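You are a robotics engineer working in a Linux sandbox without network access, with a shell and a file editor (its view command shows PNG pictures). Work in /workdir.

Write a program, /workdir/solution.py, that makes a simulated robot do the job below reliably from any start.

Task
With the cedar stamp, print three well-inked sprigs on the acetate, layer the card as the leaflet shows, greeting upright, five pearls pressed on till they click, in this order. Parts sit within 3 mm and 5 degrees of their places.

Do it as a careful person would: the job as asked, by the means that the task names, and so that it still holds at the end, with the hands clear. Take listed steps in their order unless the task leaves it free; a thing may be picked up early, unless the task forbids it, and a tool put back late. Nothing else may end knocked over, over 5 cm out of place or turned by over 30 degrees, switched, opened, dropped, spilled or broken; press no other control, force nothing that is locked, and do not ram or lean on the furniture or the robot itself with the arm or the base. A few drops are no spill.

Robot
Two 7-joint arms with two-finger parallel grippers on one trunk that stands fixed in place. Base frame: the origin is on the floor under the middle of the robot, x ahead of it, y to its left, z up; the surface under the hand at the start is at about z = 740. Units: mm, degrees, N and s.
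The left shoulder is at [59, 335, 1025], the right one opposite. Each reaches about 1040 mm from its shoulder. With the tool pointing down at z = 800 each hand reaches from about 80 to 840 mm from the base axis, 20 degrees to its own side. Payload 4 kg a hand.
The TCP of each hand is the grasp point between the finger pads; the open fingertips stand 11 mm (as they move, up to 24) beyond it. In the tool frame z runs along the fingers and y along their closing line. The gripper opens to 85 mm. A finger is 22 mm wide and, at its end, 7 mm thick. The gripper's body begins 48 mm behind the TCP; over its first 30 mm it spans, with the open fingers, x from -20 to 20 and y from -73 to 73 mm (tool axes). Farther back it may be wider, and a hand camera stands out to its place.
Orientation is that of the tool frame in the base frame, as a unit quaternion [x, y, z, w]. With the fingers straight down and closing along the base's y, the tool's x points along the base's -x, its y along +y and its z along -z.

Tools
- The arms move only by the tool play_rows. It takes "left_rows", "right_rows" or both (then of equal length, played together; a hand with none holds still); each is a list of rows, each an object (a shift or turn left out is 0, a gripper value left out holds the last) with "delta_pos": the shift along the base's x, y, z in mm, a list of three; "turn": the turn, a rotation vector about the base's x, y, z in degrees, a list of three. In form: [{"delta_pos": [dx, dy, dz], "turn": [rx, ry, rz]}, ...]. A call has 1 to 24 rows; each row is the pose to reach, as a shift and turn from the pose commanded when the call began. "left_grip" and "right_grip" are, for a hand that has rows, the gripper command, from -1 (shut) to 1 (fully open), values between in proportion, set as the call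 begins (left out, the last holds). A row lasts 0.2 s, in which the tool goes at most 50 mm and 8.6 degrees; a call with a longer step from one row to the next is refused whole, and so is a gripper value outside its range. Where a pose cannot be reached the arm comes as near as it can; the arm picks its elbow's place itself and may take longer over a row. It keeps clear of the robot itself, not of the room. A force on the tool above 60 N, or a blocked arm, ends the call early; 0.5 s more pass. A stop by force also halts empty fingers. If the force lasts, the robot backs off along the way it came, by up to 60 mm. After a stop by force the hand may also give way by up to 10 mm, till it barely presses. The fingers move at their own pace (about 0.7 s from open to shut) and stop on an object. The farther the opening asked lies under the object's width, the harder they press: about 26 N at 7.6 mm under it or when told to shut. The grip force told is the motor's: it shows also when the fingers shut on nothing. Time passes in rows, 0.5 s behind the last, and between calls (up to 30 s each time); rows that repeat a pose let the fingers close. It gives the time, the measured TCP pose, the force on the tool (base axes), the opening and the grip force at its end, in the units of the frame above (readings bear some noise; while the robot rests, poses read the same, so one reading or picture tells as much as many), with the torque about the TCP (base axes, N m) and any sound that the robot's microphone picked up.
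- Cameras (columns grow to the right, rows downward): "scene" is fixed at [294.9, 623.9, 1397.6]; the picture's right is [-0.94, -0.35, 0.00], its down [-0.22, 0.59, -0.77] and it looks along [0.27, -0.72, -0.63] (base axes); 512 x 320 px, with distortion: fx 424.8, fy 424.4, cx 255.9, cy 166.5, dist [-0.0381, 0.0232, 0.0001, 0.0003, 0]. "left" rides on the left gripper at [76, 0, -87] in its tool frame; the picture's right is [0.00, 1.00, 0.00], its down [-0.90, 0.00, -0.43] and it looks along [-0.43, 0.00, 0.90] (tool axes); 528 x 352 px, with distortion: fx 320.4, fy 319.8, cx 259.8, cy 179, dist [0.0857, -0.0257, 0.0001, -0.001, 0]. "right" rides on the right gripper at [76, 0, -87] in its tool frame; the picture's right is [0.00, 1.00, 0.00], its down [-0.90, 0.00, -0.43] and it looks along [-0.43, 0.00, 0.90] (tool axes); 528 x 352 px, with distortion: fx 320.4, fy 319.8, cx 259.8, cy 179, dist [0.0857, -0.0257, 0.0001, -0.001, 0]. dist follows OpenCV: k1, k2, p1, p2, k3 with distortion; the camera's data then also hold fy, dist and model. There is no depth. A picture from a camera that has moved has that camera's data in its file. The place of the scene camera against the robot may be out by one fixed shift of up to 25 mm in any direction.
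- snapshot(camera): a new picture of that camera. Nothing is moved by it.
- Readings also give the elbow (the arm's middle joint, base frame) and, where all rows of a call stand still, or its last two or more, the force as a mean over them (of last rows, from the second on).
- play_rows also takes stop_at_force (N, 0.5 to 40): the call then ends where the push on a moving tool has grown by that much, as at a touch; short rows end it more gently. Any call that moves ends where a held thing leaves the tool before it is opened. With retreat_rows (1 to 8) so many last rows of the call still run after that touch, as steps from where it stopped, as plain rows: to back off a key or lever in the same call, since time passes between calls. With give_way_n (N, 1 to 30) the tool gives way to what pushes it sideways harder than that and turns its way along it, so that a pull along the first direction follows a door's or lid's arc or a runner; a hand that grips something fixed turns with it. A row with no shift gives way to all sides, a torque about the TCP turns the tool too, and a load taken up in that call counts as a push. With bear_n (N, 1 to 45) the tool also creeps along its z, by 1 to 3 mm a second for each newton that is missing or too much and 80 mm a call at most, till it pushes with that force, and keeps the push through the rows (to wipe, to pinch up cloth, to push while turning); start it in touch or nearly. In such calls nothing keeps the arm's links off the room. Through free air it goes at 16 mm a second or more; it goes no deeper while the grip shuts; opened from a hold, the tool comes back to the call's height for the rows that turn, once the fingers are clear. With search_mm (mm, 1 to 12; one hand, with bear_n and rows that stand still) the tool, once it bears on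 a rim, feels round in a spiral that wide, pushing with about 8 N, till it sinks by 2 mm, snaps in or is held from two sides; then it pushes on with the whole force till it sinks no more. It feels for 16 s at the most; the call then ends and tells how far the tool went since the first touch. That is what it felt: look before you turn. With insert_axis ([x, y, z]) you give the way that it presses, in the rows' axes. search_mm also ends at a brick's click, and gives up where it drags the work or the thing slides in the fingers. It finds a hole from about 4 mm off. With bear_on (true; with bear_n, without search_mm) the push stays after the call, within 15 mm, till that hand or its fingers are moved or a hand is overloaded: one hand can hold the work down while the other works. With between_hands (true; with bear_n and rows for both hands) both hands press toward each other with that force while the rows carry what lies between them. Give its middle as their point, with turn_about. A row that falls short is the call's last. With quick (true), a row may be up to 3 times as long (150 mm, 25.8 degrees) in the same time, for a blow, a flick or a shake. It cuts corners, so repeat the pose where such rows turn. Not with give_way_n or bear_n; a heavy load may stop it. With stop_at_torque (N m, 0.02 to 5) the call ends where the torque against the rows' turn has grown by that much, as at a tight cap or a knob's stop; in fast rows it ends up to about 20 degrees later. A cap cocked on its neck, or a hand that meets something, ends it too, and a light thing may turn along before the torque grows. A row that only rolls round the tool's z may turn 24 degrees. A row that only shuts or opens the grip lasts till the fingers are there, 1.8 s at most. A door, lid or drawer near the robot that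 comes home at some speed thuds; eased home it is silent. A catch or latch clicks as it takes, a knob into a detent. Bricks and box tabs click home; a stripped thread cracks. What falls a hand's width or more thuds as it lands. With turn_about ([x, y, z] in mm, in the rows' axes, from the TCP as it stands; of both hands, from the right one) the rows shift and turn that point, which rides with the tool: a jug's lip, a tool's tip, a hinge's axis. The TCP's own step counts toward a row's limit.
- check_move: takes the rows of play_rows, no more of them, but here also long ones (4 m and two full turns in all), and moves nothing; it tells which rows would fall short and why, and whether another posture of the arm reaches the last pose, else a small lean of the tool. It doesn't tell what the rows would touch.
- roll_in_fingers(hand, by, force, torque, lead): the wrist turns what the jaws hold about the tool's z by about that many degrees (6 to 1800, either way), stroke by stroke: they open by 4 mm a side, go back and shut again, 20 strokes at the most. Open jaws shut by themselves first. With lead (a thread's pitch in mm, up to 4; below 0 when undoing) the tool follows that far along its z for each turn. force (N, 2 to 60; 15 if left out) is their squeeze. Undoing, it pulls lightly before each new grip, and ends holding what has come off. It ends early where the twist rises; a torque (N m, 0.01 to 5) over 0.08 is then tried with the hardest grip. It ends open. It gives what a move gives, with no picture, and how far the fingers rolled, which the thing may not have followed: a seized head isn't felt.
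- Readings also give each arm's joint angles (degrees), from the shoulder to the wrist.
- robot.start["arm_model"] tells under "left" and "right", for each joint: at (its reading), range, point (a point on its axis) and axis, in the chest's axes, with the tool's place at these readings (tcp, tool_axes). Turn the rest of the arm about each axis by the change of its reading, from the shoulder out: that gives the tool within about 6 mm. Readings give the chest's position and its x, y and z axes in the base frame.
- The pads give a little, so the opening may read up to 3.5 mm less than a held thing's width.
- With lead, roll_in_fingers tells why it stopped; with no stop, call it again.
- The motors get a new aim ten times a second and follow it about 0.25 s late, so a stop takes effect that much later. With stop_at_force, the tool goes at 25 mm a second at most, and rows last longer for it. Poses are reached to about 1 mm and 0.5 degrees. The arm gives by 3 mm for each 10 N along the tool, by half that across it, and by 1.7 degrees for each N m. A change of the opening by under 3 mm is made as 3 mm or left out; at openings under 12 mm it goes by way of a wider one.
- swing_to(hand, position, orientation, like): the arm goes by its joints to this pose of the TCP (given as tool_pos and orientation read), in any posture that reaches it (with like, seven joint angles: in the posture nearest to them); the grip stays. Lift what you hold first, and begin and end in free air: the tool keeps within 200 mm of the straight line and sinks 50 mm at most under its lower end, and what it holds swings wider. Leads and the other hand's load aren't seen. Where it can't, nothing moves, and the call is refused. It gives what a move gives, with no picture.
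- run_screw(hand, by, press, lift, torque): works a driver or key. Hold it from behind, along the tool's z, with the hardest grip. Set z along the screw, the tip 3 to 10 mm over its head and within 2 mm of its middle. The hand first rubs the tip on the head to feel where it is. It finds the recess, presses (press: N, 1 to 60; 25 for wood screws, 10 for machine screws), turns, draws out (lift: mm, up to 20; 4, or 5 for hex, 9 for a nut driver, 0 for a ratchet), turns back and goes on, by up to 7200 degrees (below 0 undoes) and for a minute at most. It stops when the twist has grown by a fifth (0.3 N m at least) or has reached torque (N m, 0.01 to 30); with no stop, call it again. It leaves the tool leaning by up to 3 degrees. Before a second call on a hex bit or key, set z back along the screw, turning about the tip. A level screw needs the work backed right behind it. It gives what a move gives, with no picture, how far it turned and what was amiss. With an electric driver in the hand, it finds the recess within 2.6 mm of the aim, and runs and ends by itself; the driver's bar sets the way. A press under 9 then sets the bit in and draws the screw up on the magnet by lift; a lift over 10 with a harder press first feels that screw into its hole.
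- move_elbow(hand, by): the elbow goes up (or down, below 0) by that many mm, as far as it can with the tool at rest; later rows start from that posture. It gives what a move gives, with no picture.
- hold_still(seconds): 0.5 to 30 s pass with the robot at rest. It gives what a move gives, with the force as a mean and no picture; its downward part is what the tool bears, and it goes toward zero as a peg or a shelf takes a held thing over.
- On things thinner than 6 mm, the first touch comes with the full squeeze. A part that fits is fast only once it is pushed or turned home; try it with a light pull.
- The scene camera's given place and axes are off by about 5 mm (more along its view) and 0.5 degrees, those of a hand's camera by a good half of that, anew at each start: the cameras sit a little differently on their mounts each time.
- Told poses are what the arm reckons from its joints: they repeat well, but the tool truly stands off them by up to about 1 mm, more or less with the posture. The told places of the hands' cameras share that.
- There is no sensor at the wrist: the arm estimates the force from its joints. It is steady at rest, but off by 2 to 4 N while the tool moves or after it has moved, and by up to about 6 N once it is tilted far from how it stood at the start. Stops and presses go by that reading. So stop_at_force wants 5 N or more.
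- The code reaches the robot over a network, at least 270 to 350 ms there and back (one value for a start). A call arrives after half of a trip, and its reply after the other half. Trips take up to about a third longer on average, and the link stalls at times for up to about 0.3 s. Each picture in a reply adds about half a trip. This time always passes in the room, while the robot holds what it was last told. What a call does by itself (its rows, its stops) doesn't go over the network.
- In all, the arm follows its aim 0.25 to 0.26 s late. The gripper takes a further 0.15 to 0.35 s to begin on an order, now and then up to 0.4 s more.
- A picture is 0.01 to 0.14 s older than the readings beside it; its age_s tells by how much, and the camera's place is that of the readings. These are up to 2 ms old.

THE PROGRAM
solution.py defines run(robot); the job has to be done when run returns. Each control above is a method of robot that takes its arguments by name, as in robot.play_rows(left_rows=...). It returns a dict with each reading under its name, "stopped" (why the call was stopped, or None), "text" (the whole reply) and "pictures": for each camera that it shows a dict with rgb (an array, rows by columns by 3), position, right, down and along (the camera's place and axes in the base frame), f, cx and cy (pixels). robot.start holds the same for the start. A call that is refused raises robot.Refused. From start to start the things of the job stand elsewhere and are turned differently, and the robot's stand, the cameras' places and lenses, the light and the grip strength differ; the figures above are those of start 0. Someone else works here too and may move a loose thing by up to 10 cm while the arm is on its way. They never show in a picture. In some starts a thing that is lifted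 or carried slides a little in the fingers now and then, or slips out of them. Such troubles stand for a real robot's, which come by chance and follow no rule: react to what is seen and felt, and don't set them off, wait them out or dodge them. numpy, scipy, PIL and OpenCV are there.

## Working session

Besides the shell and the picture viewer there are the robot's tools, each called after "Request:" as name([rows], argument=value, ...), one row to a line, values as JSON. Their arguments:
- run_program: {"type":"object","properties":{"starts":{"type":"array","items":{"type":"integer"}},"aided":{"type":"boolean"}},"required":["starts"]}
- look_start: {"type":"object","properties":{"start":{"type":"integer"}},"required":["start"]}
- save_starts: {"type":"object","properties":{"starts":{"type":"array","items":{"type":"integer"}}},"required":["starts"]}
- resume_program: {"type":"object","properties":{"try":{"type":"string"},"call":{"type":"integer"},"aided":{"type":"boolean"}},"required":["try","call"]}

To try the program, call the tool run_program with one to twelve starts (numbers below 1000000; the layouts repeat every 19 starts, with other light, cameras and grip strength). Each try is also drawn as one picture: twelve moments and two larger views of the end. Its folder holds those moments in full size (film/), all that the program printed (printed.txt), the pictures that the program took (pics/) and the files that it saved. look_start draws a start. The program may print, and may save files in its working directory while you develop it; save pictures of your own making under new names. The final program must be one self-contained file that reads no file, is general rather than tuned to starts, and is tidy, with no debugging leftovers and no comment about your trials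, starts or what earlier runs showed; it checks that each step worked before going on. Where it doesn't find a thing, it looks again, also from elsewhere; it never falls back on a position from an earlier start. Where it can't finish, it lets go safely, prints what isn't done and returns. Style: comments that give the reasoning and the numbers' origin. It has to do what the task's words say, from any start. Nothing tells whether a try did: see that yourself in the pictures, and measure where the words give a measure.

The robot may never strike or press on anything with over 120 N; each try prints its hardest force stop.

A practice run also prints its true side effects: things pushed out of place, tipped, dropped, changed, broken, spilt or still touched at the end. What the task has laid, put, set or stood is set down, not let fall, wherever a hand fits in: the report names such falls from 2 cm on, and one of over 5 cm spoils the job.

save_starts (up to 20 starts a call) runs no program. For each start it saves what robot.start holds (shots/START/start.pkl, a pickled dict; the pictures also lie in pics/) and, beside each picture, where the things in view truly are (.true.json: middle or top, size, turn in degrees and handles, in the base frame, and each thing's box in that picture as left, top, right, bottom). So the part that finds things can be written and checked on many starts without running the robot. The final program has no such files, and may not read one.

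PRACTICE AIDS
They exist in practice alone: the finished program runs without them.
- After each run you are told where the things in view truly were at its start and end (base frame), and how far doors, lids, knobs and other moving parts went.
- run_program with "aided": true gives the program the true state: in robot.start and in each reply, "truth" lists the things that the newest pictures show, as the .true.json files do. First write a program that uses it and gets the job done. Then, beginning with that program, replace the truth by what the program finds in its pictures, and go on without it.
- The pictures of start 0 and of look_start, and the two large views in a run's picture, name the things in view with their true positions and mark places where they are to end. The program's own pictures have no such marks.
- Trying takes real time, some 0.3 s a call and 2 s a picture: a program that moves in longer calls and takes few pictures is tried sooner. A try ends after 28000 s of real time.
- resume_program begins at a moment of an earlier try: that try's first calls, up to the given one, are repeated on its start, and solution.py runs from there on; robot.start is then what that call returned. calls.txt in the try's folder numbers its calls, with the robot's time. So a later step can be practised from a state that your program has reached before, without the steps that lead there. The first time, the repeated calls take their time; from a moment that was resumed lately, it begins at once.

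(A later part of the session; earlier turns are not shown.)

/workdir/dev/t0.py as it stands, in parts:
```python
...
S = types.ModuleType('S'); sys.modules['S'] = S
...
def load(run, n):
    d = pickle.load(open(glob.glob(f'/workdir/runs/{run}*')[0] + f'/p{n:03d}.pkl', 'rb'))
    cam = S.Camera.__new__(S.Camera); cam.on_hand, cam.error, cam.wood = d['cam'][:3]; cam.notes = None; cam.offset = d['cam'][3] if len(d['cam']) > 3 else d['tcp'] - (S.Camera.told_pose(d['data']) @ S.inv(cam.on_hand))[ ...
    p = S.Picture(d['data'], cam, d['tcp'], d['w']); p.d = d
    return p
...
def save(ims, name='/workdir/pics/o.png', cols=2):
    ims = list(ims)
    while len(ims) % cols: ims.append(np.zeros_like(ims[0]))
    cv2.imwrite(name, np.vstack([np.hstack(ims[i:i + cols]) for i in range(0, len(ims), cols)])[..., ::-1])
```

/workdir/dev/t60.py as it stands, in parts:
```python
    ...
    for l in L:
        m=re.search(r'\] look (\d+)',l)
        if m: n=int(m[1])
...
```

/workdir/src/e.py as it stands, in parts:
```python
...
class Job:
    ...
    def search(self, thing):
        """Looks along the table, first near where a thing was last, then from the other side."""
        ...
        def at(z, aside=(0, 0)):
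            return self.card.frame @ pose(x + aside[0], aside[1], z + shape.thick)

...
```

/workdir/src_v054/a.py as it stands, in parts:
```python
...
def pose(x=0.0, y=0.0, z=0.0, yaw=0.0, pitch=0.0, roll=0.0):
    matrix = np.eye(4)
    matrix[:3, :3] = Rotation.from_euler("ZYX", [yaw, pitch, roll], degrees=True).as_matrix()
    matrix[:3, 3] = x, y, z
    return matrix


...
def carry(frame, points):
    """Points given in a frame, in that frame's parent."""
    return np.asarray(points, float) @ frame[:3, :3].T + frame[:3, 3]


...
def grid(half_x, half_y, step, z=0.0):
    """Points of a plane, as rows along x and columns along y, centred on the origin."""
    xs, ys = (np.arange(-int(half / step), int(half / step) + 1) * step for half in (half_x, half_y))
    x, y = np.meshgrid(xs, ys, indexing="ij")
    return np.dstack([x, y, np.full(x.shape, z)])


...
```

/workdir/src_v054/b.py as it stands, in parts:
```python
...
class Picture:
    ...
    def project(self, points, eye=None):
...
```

```bash
cd /workdir/dev; cat > t63.py <<'E'
from t0 import *
ims=[]
for run,n,T in (('056_start61',67,S.pose(753.24,-55.01,758.15,-4.24)),('056_start63',55,S.pose(742.16,9.76,757.77,-0.51))):
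  for k in (n-1,):
    p=load(run,k); g=S.grid(16,72,0.12)[::-1,::-1]
    ims.append(p.at(p.d['data']['rgb'],p.project(S.carry(T,g))))
save(ims,cols=1)
E
python t63.py; python - <<'E'
import json,glob
for f in sorted(glob.glob('/workdir/shots/*/pics/*scene*.true.json'))[:40]:
    d=json.load(open(f)); d=d if isinstance(d,list) else d.get('things',d)
    print(f.split('/')[3],[(t['name'][:8],t['centre'],t['yaw']) for t in d if ('holly' in t['name'] or 'greet' in t['name'] or 'green sp' in t['name'] or 'ribbon' in t['name']) and t['yaw']!=-90])
E
```

```text
0 []
1 []
10 []
11 []
12 [('white ho', [690.0, -90.0, 752.0], -1.0)]
13 []
14 []
15 [('white ho', [730.0, -2.0, 761.0], -98.0)]
16 []
17 []
18 []
2 [('white ho', [717.0, 84.0, 757.0], -86.0)]
3 []
4 [('white ho', [753.0, -55.0, 761.0], 86.0)]
5 []
6 []
7 []
8 []
9 []
```

View /workdir/pics/o.png

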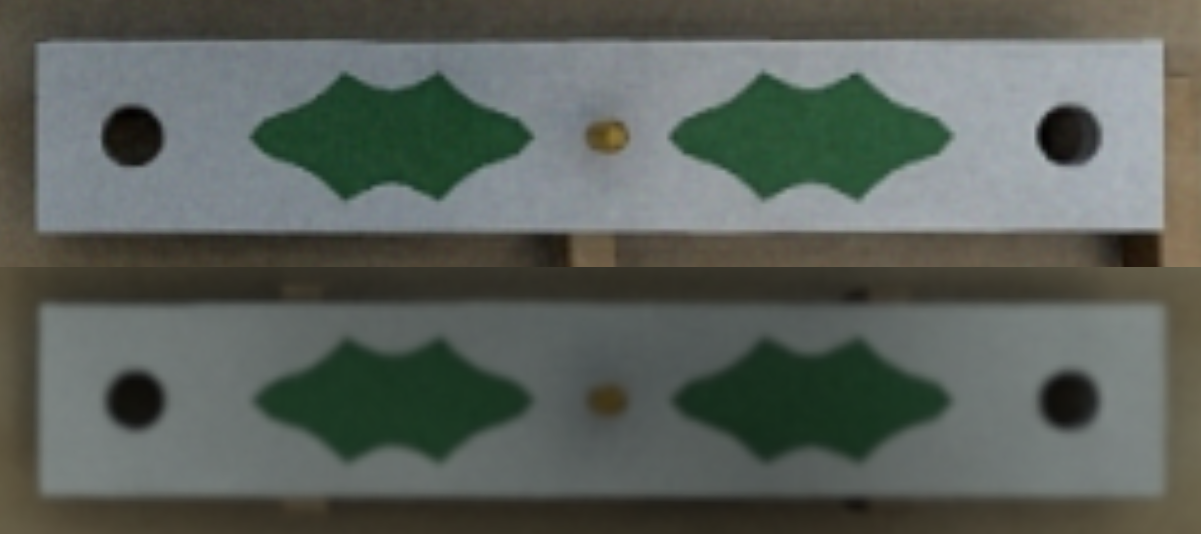

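```bash
cd /workdir; for s in "61 11[6-9]|12[0-4]" "61 16[0-8]" "62 10[89]|11[0-7]" "68 11[89]|12[0-4]"; do set -- $s; echo "-- $1"; grep -E "^\[($2) " runs/056_start$1/dev.log | grep -v "\] look [0-9]" | cut -c1-190 | tail -12; done
```

```text
-- 61
[117 t227] spot acetate window True [540.79 110.07 754.2   -0.48  -0.02  -0.02] m1.00 s0.59 TRUE [540.0, 110.0, 750.0] y0.0 t0 z[746.0, 755.0]
[117 t227] look_past_stamp acetate window moved 0.36
[118 t231]   . l 14 {'stop_at_force': 6} [527.6, 109.5, 779.6] F [1.2, -0.1, -0.7] w 35.9 22.9 J7 -4.3 ["stopped in row 11 (left hand): the force on the tool changed by as much as was asked;
[119 t236]   . l 23 {'bear_n': 15.08} [529.3, 109.7, 773.2] F [-1.8, 2.3, 14.2] w 35.9 23.0 J7 -4.0 
[120 t239]   . l 6  [527.4, 110.0, 786.5] F [1.9, -0.6, -1.8] w 35.9 22.6 J7 -4.7 
[121 t240]   . l 3  [529.8, 109.9, 795.0] F [2.1, 0.4, -0.4] w 35.9 22.8 J7 -5.1 
[121 t240] press_sprig => True
[122 t241]   . l 1  [529.2, 109.8, 805.4] F [1.6, -0.1, -2.7] w 35.9 23.1 J7 -5.5 
[123 t243]   . l 6  [566.1, 290.4, 803.7] F [0.7, -1.4, -2.6] w 35.9 22.6 J7 16.1 
[124 t243] measure_hold stamp True [   2.47   -0.01   -3.95 -179.56    1.02    0.16] m1.00 s1.00 n118 at [563.8  291.32 799.09  -1.13] TRUE [565.0, 291.0, 789.0] y88.0 t0 z[777.0, 802.0]
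[124 t243] look_past_stamp ink pad moved inf
[124 t243] ink => False
-- 61
[160 t312]   . l 1  [568.3, 301.3, 794.0] F [0.7, -1.7, -1.0] w 35.9 22.5 J7 -63.4 
[161 t316]   . l 14 {'stop_at_force': 6} [567.3, 301.3, 786.2] F [2.6, -0.3, 0.3] w 35.9 22.4 J7 -62.9 ["stopped in row 13 (left hand): the force on the tool changed by as much as was asked;
[162 t318]   . l 8 {'bear_n': 13.92} [568.6, 301.1, 785.5] F [-1.2, 0.0, 13.1] w 35.9 22.4 J7 -62.9 
[163 t320]   . l 2  [568.0, 300.7, 788.2] F [0.1, 0.4, -1.9] w 35.9 22.6 J7 -63.1 
[164 t321]   . l 2  [568.2, 301.3, 795.6] F [1.2, -1.0, -1.6] w 35.9 22.4 J7 -63.5 
[164 t321] ink => True
[165 t322]   . l 1  [567.6, 301.3, 807.1] F [0.6, -1.2, -1.7] w 35.9 22.8 J7 -64.1 
[166 t327]   . l 22  [564.9, 87.9, 808.0] F [0.4, -0.6, -0.8] w 35.9 22.7 J7 46.7 
[167 t328]   . l 1  [562.3, 86.3, 797.6] F [0.7, -1.0, -1.5] w 35.9 22.8 J7 46.4 
[168 t328] measure_hold stamp True [ 1.66 -0.18 -8.22  0.62 -0.17 -0.42] m1.00 s1.00 n120 at [562.42  88.31 789.06 105.74] TRUE [562.0, 86.0, 780.0] y195.0 t1 z[767.0, 792.0]
[168 t328] look_past_stamp acetate window moved inf
[168 t328] press_sprig => False
-- 62
[109 t228]   . l 1  [564.7, 448.9, 795.8] F [0.0, 1.0, 1.1] w 35.9 43.7 J7 93.3 
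[110 t230]   . l 15 {'stop_at_force': 6} [564.6, 448.7, 794.3] F [0.1, 1.0, 1.8] w 35.9 43.0 J7 93.3 ["stopped in row 7 (left hand): the force on the tool changed by as much as was asked; th
[111 t233]   . l 8 {'bear_n': 14} [565.7, 448.6, 793.9] F [-0.8, 0.2, 14.0] w 35.9 43.4 J7 93.7 
[112 t234]   . l 2  [564.8, 448.0, 796.4] F [-0.2, 1.1, 1.0] w 35.9 43.4 J7 93.2 
[113 t235]   . l 2  [565.7, 449.0, 804.3] F [1.3, 1.5, -1.2] w 35.9 44.2 J7 94.2 
[113 t235] ink => True
[114 t236]   . l 1  [565.2, 448.9, 807.8] F [1.4, 0.6, -1.6] w 35.9 43.6 J7 94.2 
[115 t240]   . l 12  [527.3, 259.6, 808.5] F [2.5, -0.1, 1.2] w 35.9 43.7 J7 0.9 
[116 t241]   . l 1  [527.9, 260.7, 798.9] F [3.3, 0.0, 1.6] w 35.9 44.1 J7 1.7 
[117 t241] measure_hold stamp True [   0.09    0.14  -15.57 -179.32   -0.06   -0.41] m1.00 s1.00 n180 at [527.84 260.81 782.95  -0.43] TRUE [529.0, 261.0, 773.0] y89.0 t1 z[760.0, 786.0]
[117 t241] look_past_stamp acetate window moved inf
[117 t241] press_sprig => False
-- 68
[118 t233]   . l 16 {'stop_at_force': 6} [527.1, 209.6, 777.8] F [-1.3, -1.1, 1.4] w 36.1 23.6 J7 -2.3 ["stopped in row 10 (left hand): the force on the tool changed by as much as was asked;
[119 t238]   . l 23 {'bear_n': 15.47} [527.7, 210.0, 777.0] F [-5.5, 0.4, 14.9] w 36.1 24.1 J7 -2.1 
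[120 t241]   . l 6  [526.9, 210.2, 792.1] F [-0.9, -0.8, -1.0] w 36.1 23.6 J7 -2.8 
[121 t242]   . l 2  [528.0, 209.1, 799.0] F [-1.2, -0.8, -0.8] w 36.1 24.3 J7 -2.7 
[121 t242] press_sprig => True
[122 t243]   . l 1  [527.3, 209.6, 802.8] F [-1.4, -1.5, -0.5] w 36.1 23.7 J7 -2.8 
[123 t245]   . l 6  [565.3, 388.9, 802.5] F [-3.2, -2.2, -0.4] w 36.1 23.4 J7 15.7 
[124 t245] measure_hold stamp True [   0.09    0.11   -7.79 -179.7    -1.11   -1.05] m1.00 s1.00 n127 at [565.47 389.36 794.61  -0.57] TRUE [567.0, 390.0, 784.0] y89.0 t1 z[772.0, 797.0]
[124 t245] look_past_stamp ink pad moved inf
[124 t245] ink => False
```

```bash
cd /workdir/dev; cat > t64.py <<'E'
from t0 import *
import re,sys
ims=[]
for d in sorted(glob.glob('/workdir/runs/'+sys.argv[1]+'_*')):
    run=d.split('/')[-1]; n=None
    for l in open(d+'/dev.log'):
        m=re.search(r'\] look (\d+)',l)
        if m: n=int(m[1])
        m=re.search(r'spot acetate window True \[(.*?)\]',l)
        if m: T=np.array(m[1].split(),float); k=n
        if '] print ' in l: best=(k,T)
    k,T=best; p=load(run+'/',k); g=S.grid(50,50,0.32)[::-1,::-1]
    im=p.at(p.d['data']['rgb'],p.project(S.carry(S.pose(*T[:4])@S.pose(z=-8),g))).copy()
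    cv2.putText(im,run[9:],(4,16),0,0.6,(255,0,0),2); ims.append(im)
save(ims,cols=5)
E
python t64.py 056
```

```text
Traceback (most recent call last):
  File "/workdir/dev/t64.py", line 12, in <module>
    k,T=best; p=load(run+'/',k); g=S.grid(50,50,0.32)[::-1,::-1]
                ~~~~^^^^^^^^^^^
  File "/workdir/dev/t0.py", line 7, in load
    d = pickle.load(open(glob.glob(f'/workdir/runs/{run}*')[0] + f'/p{n:03d}.pkl', 'rb'))
                    ~~~~^^^^^^^^^^^^^^^^^^^^^^^^^^^^^^^^^^^^^^^^^^^^^^^^^^^^^^^^^^^^^^^^
NotADirectoryError: [Errno 20] Not a directory: '/workdir/runs/056_start100/p081.pkl/p028.pkl'
```

View /workdir/pics/o.png

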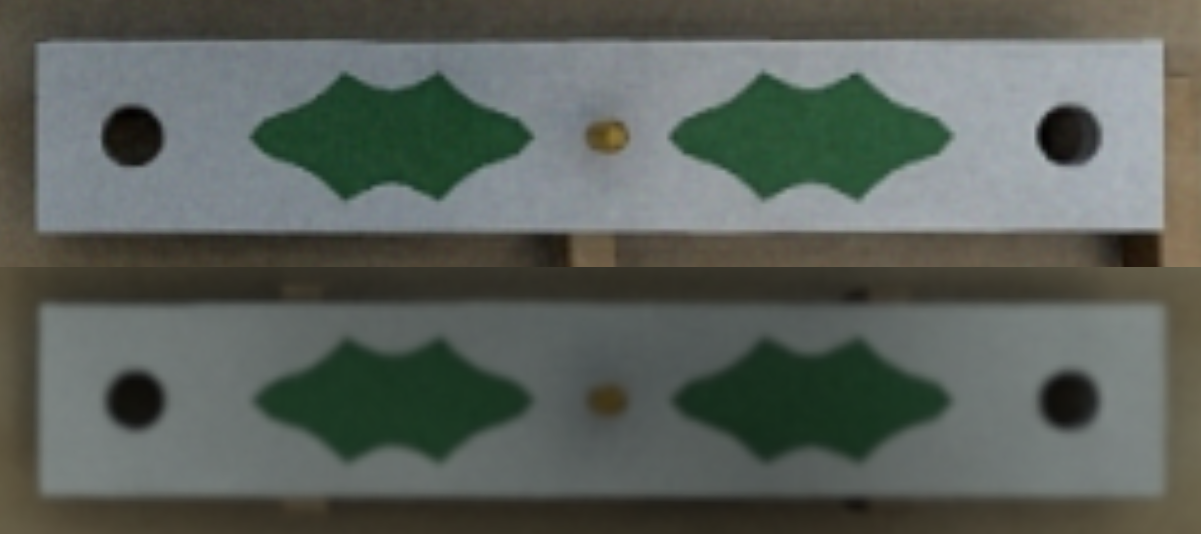

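```bash
cd /workdir/dev; sed -i "s#load(run+'/',k)#load(run,k)#" t64.py; sed -i "s#open(glob.glob(f'/workdir/runs/{run}\*')\[0\]#open(sorted(glob.glob(f'/workdir/runs/{run}*'))[0]#" t0.py; python t64.py 056
```

```text
(no output)
```

View /workdir/pics/o.png

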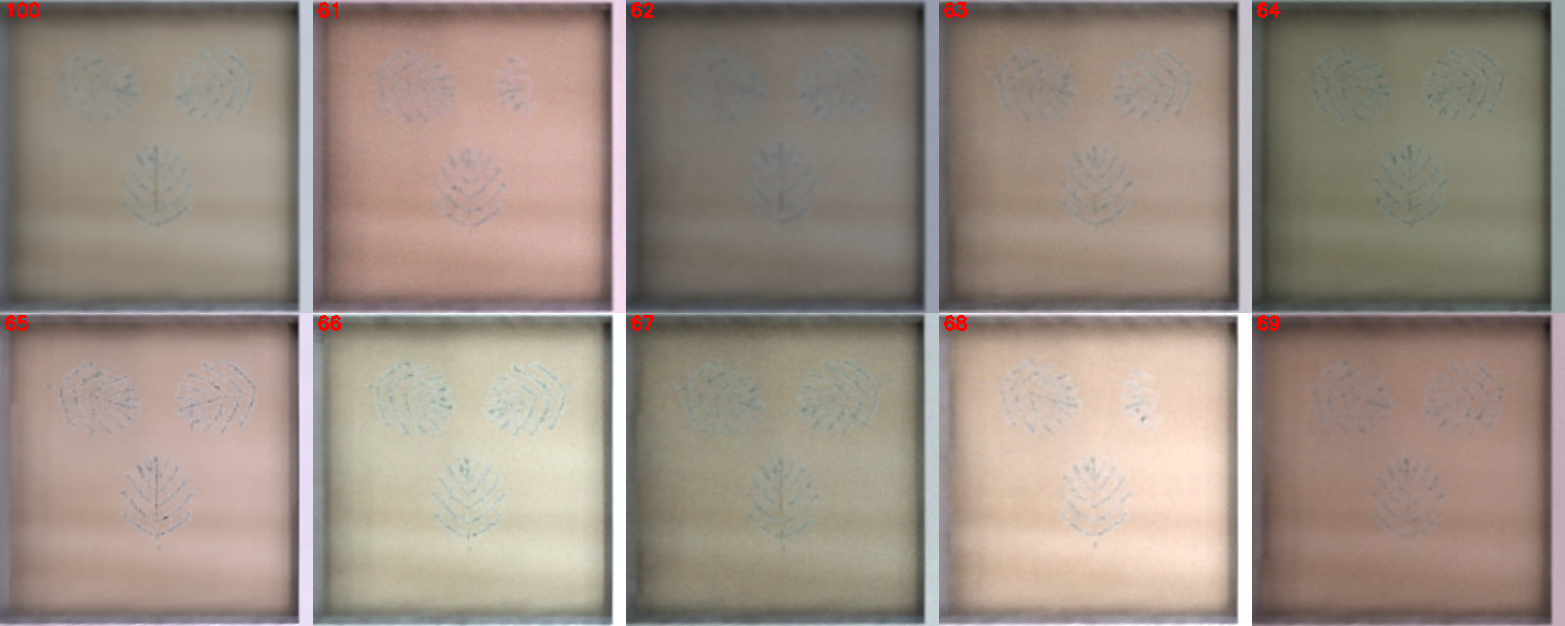

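```bash
cd /workdir; for s in 61 68; do echo "-- $s"; grep -n "press_sprig => True" runs/056_start$s/dev.log | tail -1 | cut -d: -f1 | { read n; sed -n "$((n-22)),$((n+12))p" runs/056_start$s/dev.log | grep -v "\] look [0-9]" | cut -c1-200; }; grep "\] print" runs/056_start$s/dev.log; done; grep -h "\] print" runs/056_start6[23]/dev.log
```

```text
-- 61
[207 t400]   . l 8 {'bear_n': 13.92} [569.2, 303.7, 786.7] F [-0.5, -0.5, 13.5] w 35.9 23.0 J7 -65.3 
[208 t402]   . l 2  [568.1, 304.1, 788.8] F [2.6, -0.1, -2.6] w 35.9 22.6 J7 -65.6 
[209 t403]   . l 2  [568.8, 303.9, 797.4] F [2.1, 0.6, -2.0] w 35.9 22.8 J7 -65.6 
[209 t403] ink => True
[210 t404]   . l 1  [569.3, 304.0, 807.1] F [3.2, -0.3, -3.3] w 35.9 22.5 J7 -66.1 
[211 t409]   . l 22  [563.4, 87.2, 807.1] F [2.8, 1.7, -1.2] w 35.9 23.7 J7 44.8 
[212 t410]   . l 1  [563.1, 88.3, 797.3] F [1.7, -0.7, -1.4] w 35.9 22.5 J7 45.2 
[213 t410] measure_hold stamp True [ 1.13 -0.22 -9.78  0.65 -0.74 -0.32] m0.96 s0.96 n122 at [562.99  89.25 787.15 105.44] TRUE [563.0, 87.0, 778.0] y195.0 t0 z[766.0, 791.0]
[213 t410] spot acetate window True [541.08 110.24 753.95  -0.47   0.02  -0.06] m1.00 s0.57 TRUE [540.0, 110.0, 750.0] y0.0 t0 z[746.0, 755.0]
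[213 t410] look_past_stamp acetate window moved 0.43
[214 t413]   . l 4 {'stop_at_force': 6} [564.8, 87.4, 786.3] F [2.1, -1.0, -0.5] w 35.9 22.4 J7 45.3 
[215 t414]   . l 1 {'stop_at_force': 6} [563.7, 87.2, 785.2] F [2.8, -1.9, -0.9] w 35.9 22.7 J7 45.2 
[216 t415]   . l 1 {'stop_at_force': 6} [563.8, 87.6, 785.5] F [2.3, -0.9, -0.6] w 35.9 22.6 J7 45.0 
[217 t415] measure_hold stamp True [ 0.98 -0.23 -9.57  0.67 -0.66 -0.32] m0.96 s0.96 n123 at [563.52  88.89 775.46 105.5 ] TRUE [564.0, 86.0, 766.0] y195.0 t0 z[754.0, 779.0]
[217 t415] spot acetate window True [540.94 110.32 754.15  -0.46   0.01  -0.08] m1.00 s0.51 TRUE [540.0, 110.0, 750.0] y0.0 t0 z[746.0, 755.0]
[217 t415] look_past_stamp acetate window moved 0.26
[218 t419]   . l 16 {'stop_at_force': 6} [564.1, 88.0, 780.9] F [3.5, 0.1, 0.1] w 35.9 22.6 J7 45.5 ["stopped in row 10 (left hand): the force on the tool changed by as much as was asked; the commande
[219 t424]   . l 23 {'bear_n': 15.08} [564.9, 87.5, 778.3] F [-2.8, 1.8, 14.7] w 35.9 23.1 J7 45.5 
[220 t426]   . l 6  [563.9, 87.5, 790.9] F [2.3, -0.2, -2.7] w 35.9 22.7 J7 45.4 
[221 t428]   . l 3  [565.1, 87.2, 800.1] F [0.0, -1.0, -3.5] w 35.9 22.8 J7 45.5 
[221 t428] press_sprig => True
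[222 t429]   . l 1  [565.7, 88.1, 806.1] F [0.2, 0.0, -3.1] w 35.9 23.3 J7 45.6 
[223 t434]   . l 22  [664.7, 162.3, 803.7] F [2.5, -1.0, -1.0] w 35.9 22.5 J7 -81.8 
[224 t435]   . l 1  [671.1, 167.2, 805.3] F [0.2, -0.4, -1.2] w 35.9 22.7 J7 -88.3 
[225 t436]   . l 1  [670.4, 166.5, 792.7] F [2.3, 1.6, -0.9] w 35.9 22.7 J7 -87.7 
[226 t441]   . l 22 {'stop_at_force': 6} [671.2, 166.3, 776.9] F [1.4, -0.3, 0.4] w 35.9 22.8 J7 -87.6 ["stopped in row 21 (left hand): the force on the tool changed by as much as was asked; the comma
[227 t442]   . l 1 {'left_grip': 0.12941176470588234} [671.1, 166.3, 776.8] F [1.0, -0.3, -0.3] w 48.1 0.0 J7 -87.6 
[228 t444]   . l 4  [671.3, 166.6, 831.8] F [2.9, -0.4, -2.1] w 48.1 0.0 J7 -88.9 
[228 t444] put_down PUT DOWN [670.52 165.77 768.84 -89.51   0.     0.  ]
[229 t445]   . l 1  [670.9, 166.8, 845.9] F [1.8, 0.3, -1.7] w 48.1 0.0 J7 -89.3 
[230 t450]   . l 22 {'left_grip': 1.0} [552.5, 115.4, 845.9] F [2.3, -0.3, -0.6] w 84.8 0.0 J7 46.7 
[231 t452]   . l 2 {'left_grip': 1.0} [540.5, 109.4, 845.7] F [2.9, -0.4, -1.7] w 84.8 0.0 J7 58.1 
[232 t453]   . l 1 {'left_grip': 1.0} [540.5, 110.7, 829.3] F [2.1, -0.1, -0.8] w 85.3 0.1 J7 57.9 
[233 t453] print True 1.0 -0.069711655
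[233 t453] print True 1.0 -0.06352459
[233 t453] print True 1.0 -0.02759631
-- 68
[172 t326]   . l 2  [563.6, 400.7, 799.3] F [-0.5, -0.1, -2.1] w 36.1 24.0 J7 -56.8 
[172 t326] ink => True
[173 t327]   . l 1  [563.8, 400.0, 807.6] F [-1.7, -1.4, -0.7] w 36.1 24.2 J7 -57.3 
[174 t332]   . l 22  [562.3, 189.0, 806.4] F [-2.4, -1.6, -0.8] w 36.1 24.0 J7 49.5 
[175 t334]   . l 1  [562.1, 188.1, 798.0] F [-1.2, -0.7, -2.1] w 36.1 23.2 J7 49.2 
[176 t334] measure_hold stamp True [ -0.04   0.08 -11.94   0.37  -0.03  -0.56] m1.00 s1.00 n131 at [562.53 188.05 786.28 105.34] TRUE [563.0, 186.0, 776.0] y195.0 t1 z[764.0, 789.0]
[176 t334] spot acetate window True [540.41 210.15 754.35  -0.68  -0.12  -0.08] m1.00 s0.58 TRUE [540.0, 210.0, 750.0] y0.0 t0 z[746.0, 755.0]
[176 t334] look_past_stamp acetate window moved 0.78
[177 t336]   . l 4 {'stop_at_force': 6} [563.6, 188.5, 788.2] F [0.1, -0.9, -1.7] w 36.1 24.4 J7 49.9 
[178 t336] measure_hold stamp True [ -0.07   0.09 -11.9    0.34  -0.01  -0.54] m1.00 s1.00 n132 at [563.47 188.36 776.77 105.32] TRUE [564.0, 187.0, 767.0] y195.0 t0 z[754.0, 779.0]
[178 t336] spot acetate window True [540.13 210.08 754.42  -0.72  -0.18  -0.1 ] m1.00 s0.53 TRUE [540.0, 210.0, 750.0] y0.0 t0 z[746.0, 755.0]
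[178 t336] look_past_stamp acetate window moved 0.30
[179 t338]   . l 1 {'stop_at_force': 6} [563.6, 188.6, 788.6] F [0.0, -0.9, -1.7] w 36.1 24.1 J7 49.9 
[180 t338]   . l 1 {'stop_at_force': 6} [563.6, 188.6, 788.6] F [0.1, -1.0, -1.7] w 36.1 23.7 J7 49.9 
[181 t340]   . l 1 {'stop_at_force': 6} [562.7, 189.4, 787.2] F [-0.3, -1.7, -1.3] w 36.1 23.9 J7 50.0 
[182 t341]   . l 1 {'stop_at_force': 6} [563.1, 188.8, 788.8] F [-1.1, -0.8, -1.1] w 36.1 24.4 J7 50.0 
[183 t343]   . l 16 {'stop_at_force': 6} [563.0, 188.3, 783.6] F [-0.1, -0.9, 0.3] w 36.1 23.6 J7 49.5 ["stopped in row 9 (left hand): the force on the tool changed by as much as was asked; the comman
[184 t349]   . l 23 {'bear_n': 15.47} [563.6, 188.7, 780.6] F [-4.9, 0.7, 15.6] w 36.1 24.1 J7 49.5 
[185 t351]   . l 6  [562.5, 188.1, 794.3] F [-2.9, -0.7, -0.8] w 36.1 24.2 J7 49.7 
[186 t352]   . l 3  [563.9, 188.8, 802.0] F [-1.8, -0.8, -1.7] w 36.1 24.2 J7 49.9 
[186 t352] press_sprig => True
[187 t353]   . l 1  [564.0, 189.3, 807.5] F [-1.3, -1.8, -0.9] w 36.1 23.4 J7 50.2 
[188 t358]   . l 22  [665.2, 262.2, 806.8] F [-2.3, -1.3, -0.7] w 36.1 23.6 J7 -73.7 
[189 t359]   . l 1  [669.0, 265.5, 807.4] F [-2.9, -1.6, -1.2] w 36.1 23.9 J7 -79.9 
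[190 t360]   . l 1  [670.2, 265.1, 793.9] F [-0.7, -1.7, -2.4] w 36.1 23.7 J7 -79.7 
[191 t364]   . l 22 {'stop_at_force': 6} [669.8, 265.3, 783.2] F [-2.0, -0.9, -1.1] w 36.1 23.9 J7 -79.2 ["stopped in row 16 (left hand): the force on the tool changed by as much as was asked; the com
[192 t366]   . l 1 {'left_grip': 0.131764705882353} [669.8, 265.3, 783.2] F [-2.2, -1.1, -1.5] w 47.9 0.0 J7 -79.3 
[193 t368]   . l 4  [669.7, 265.7, 838.1] F [-0.4, -0.8, -1.9] w 47.9 0.0 J7 -80.6 
[193 t368] put_down PUT DOWN [669.91 265.58 768.59 -89.62   0.     0.  ]
[194 t369]   . l 1  [669.6, 265.6, 845.3] F [-2.3, -0.7, -0.8] w 47.9 0.1 J7 -80.8 
[195 t374]   . l 22 {'left_grip': 1.0} [555.6, 217.0, 845.1] F [-1.1, 0.6, -0.7] w 85.1 0.1 J7 47.3 
[196 t375]   . l 3 {'left_grip': 1.0} [540.3, 209.3, 845.8] F [-1.9, -1.4, 0.2] w 85.1 0.2 J7 63.7 
[197 t376]   . l 1 {'left_grip': 1.0} [540.3, 209.9, 829.4] F [-1.5, -1.9, 0.4] w 85.1 0.0 J7 63.4 
[198 t376] print True 1.0 -0.07941267
[198 t376] print True 1.0 -0.044536293
[198 t376] print True 1.0 -0.025120065
[217 t425] print True 1.0 -0.08343448
[217 t425] print True 1.0 -0.04989688
[217 t425] print True 1.0 -0.067089975
[172 t325] print True 1.0 -0.0856366
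[172 t325] print True 1.0 -0.053325817
[172 t325] print True 1.0 -0.07407425
```

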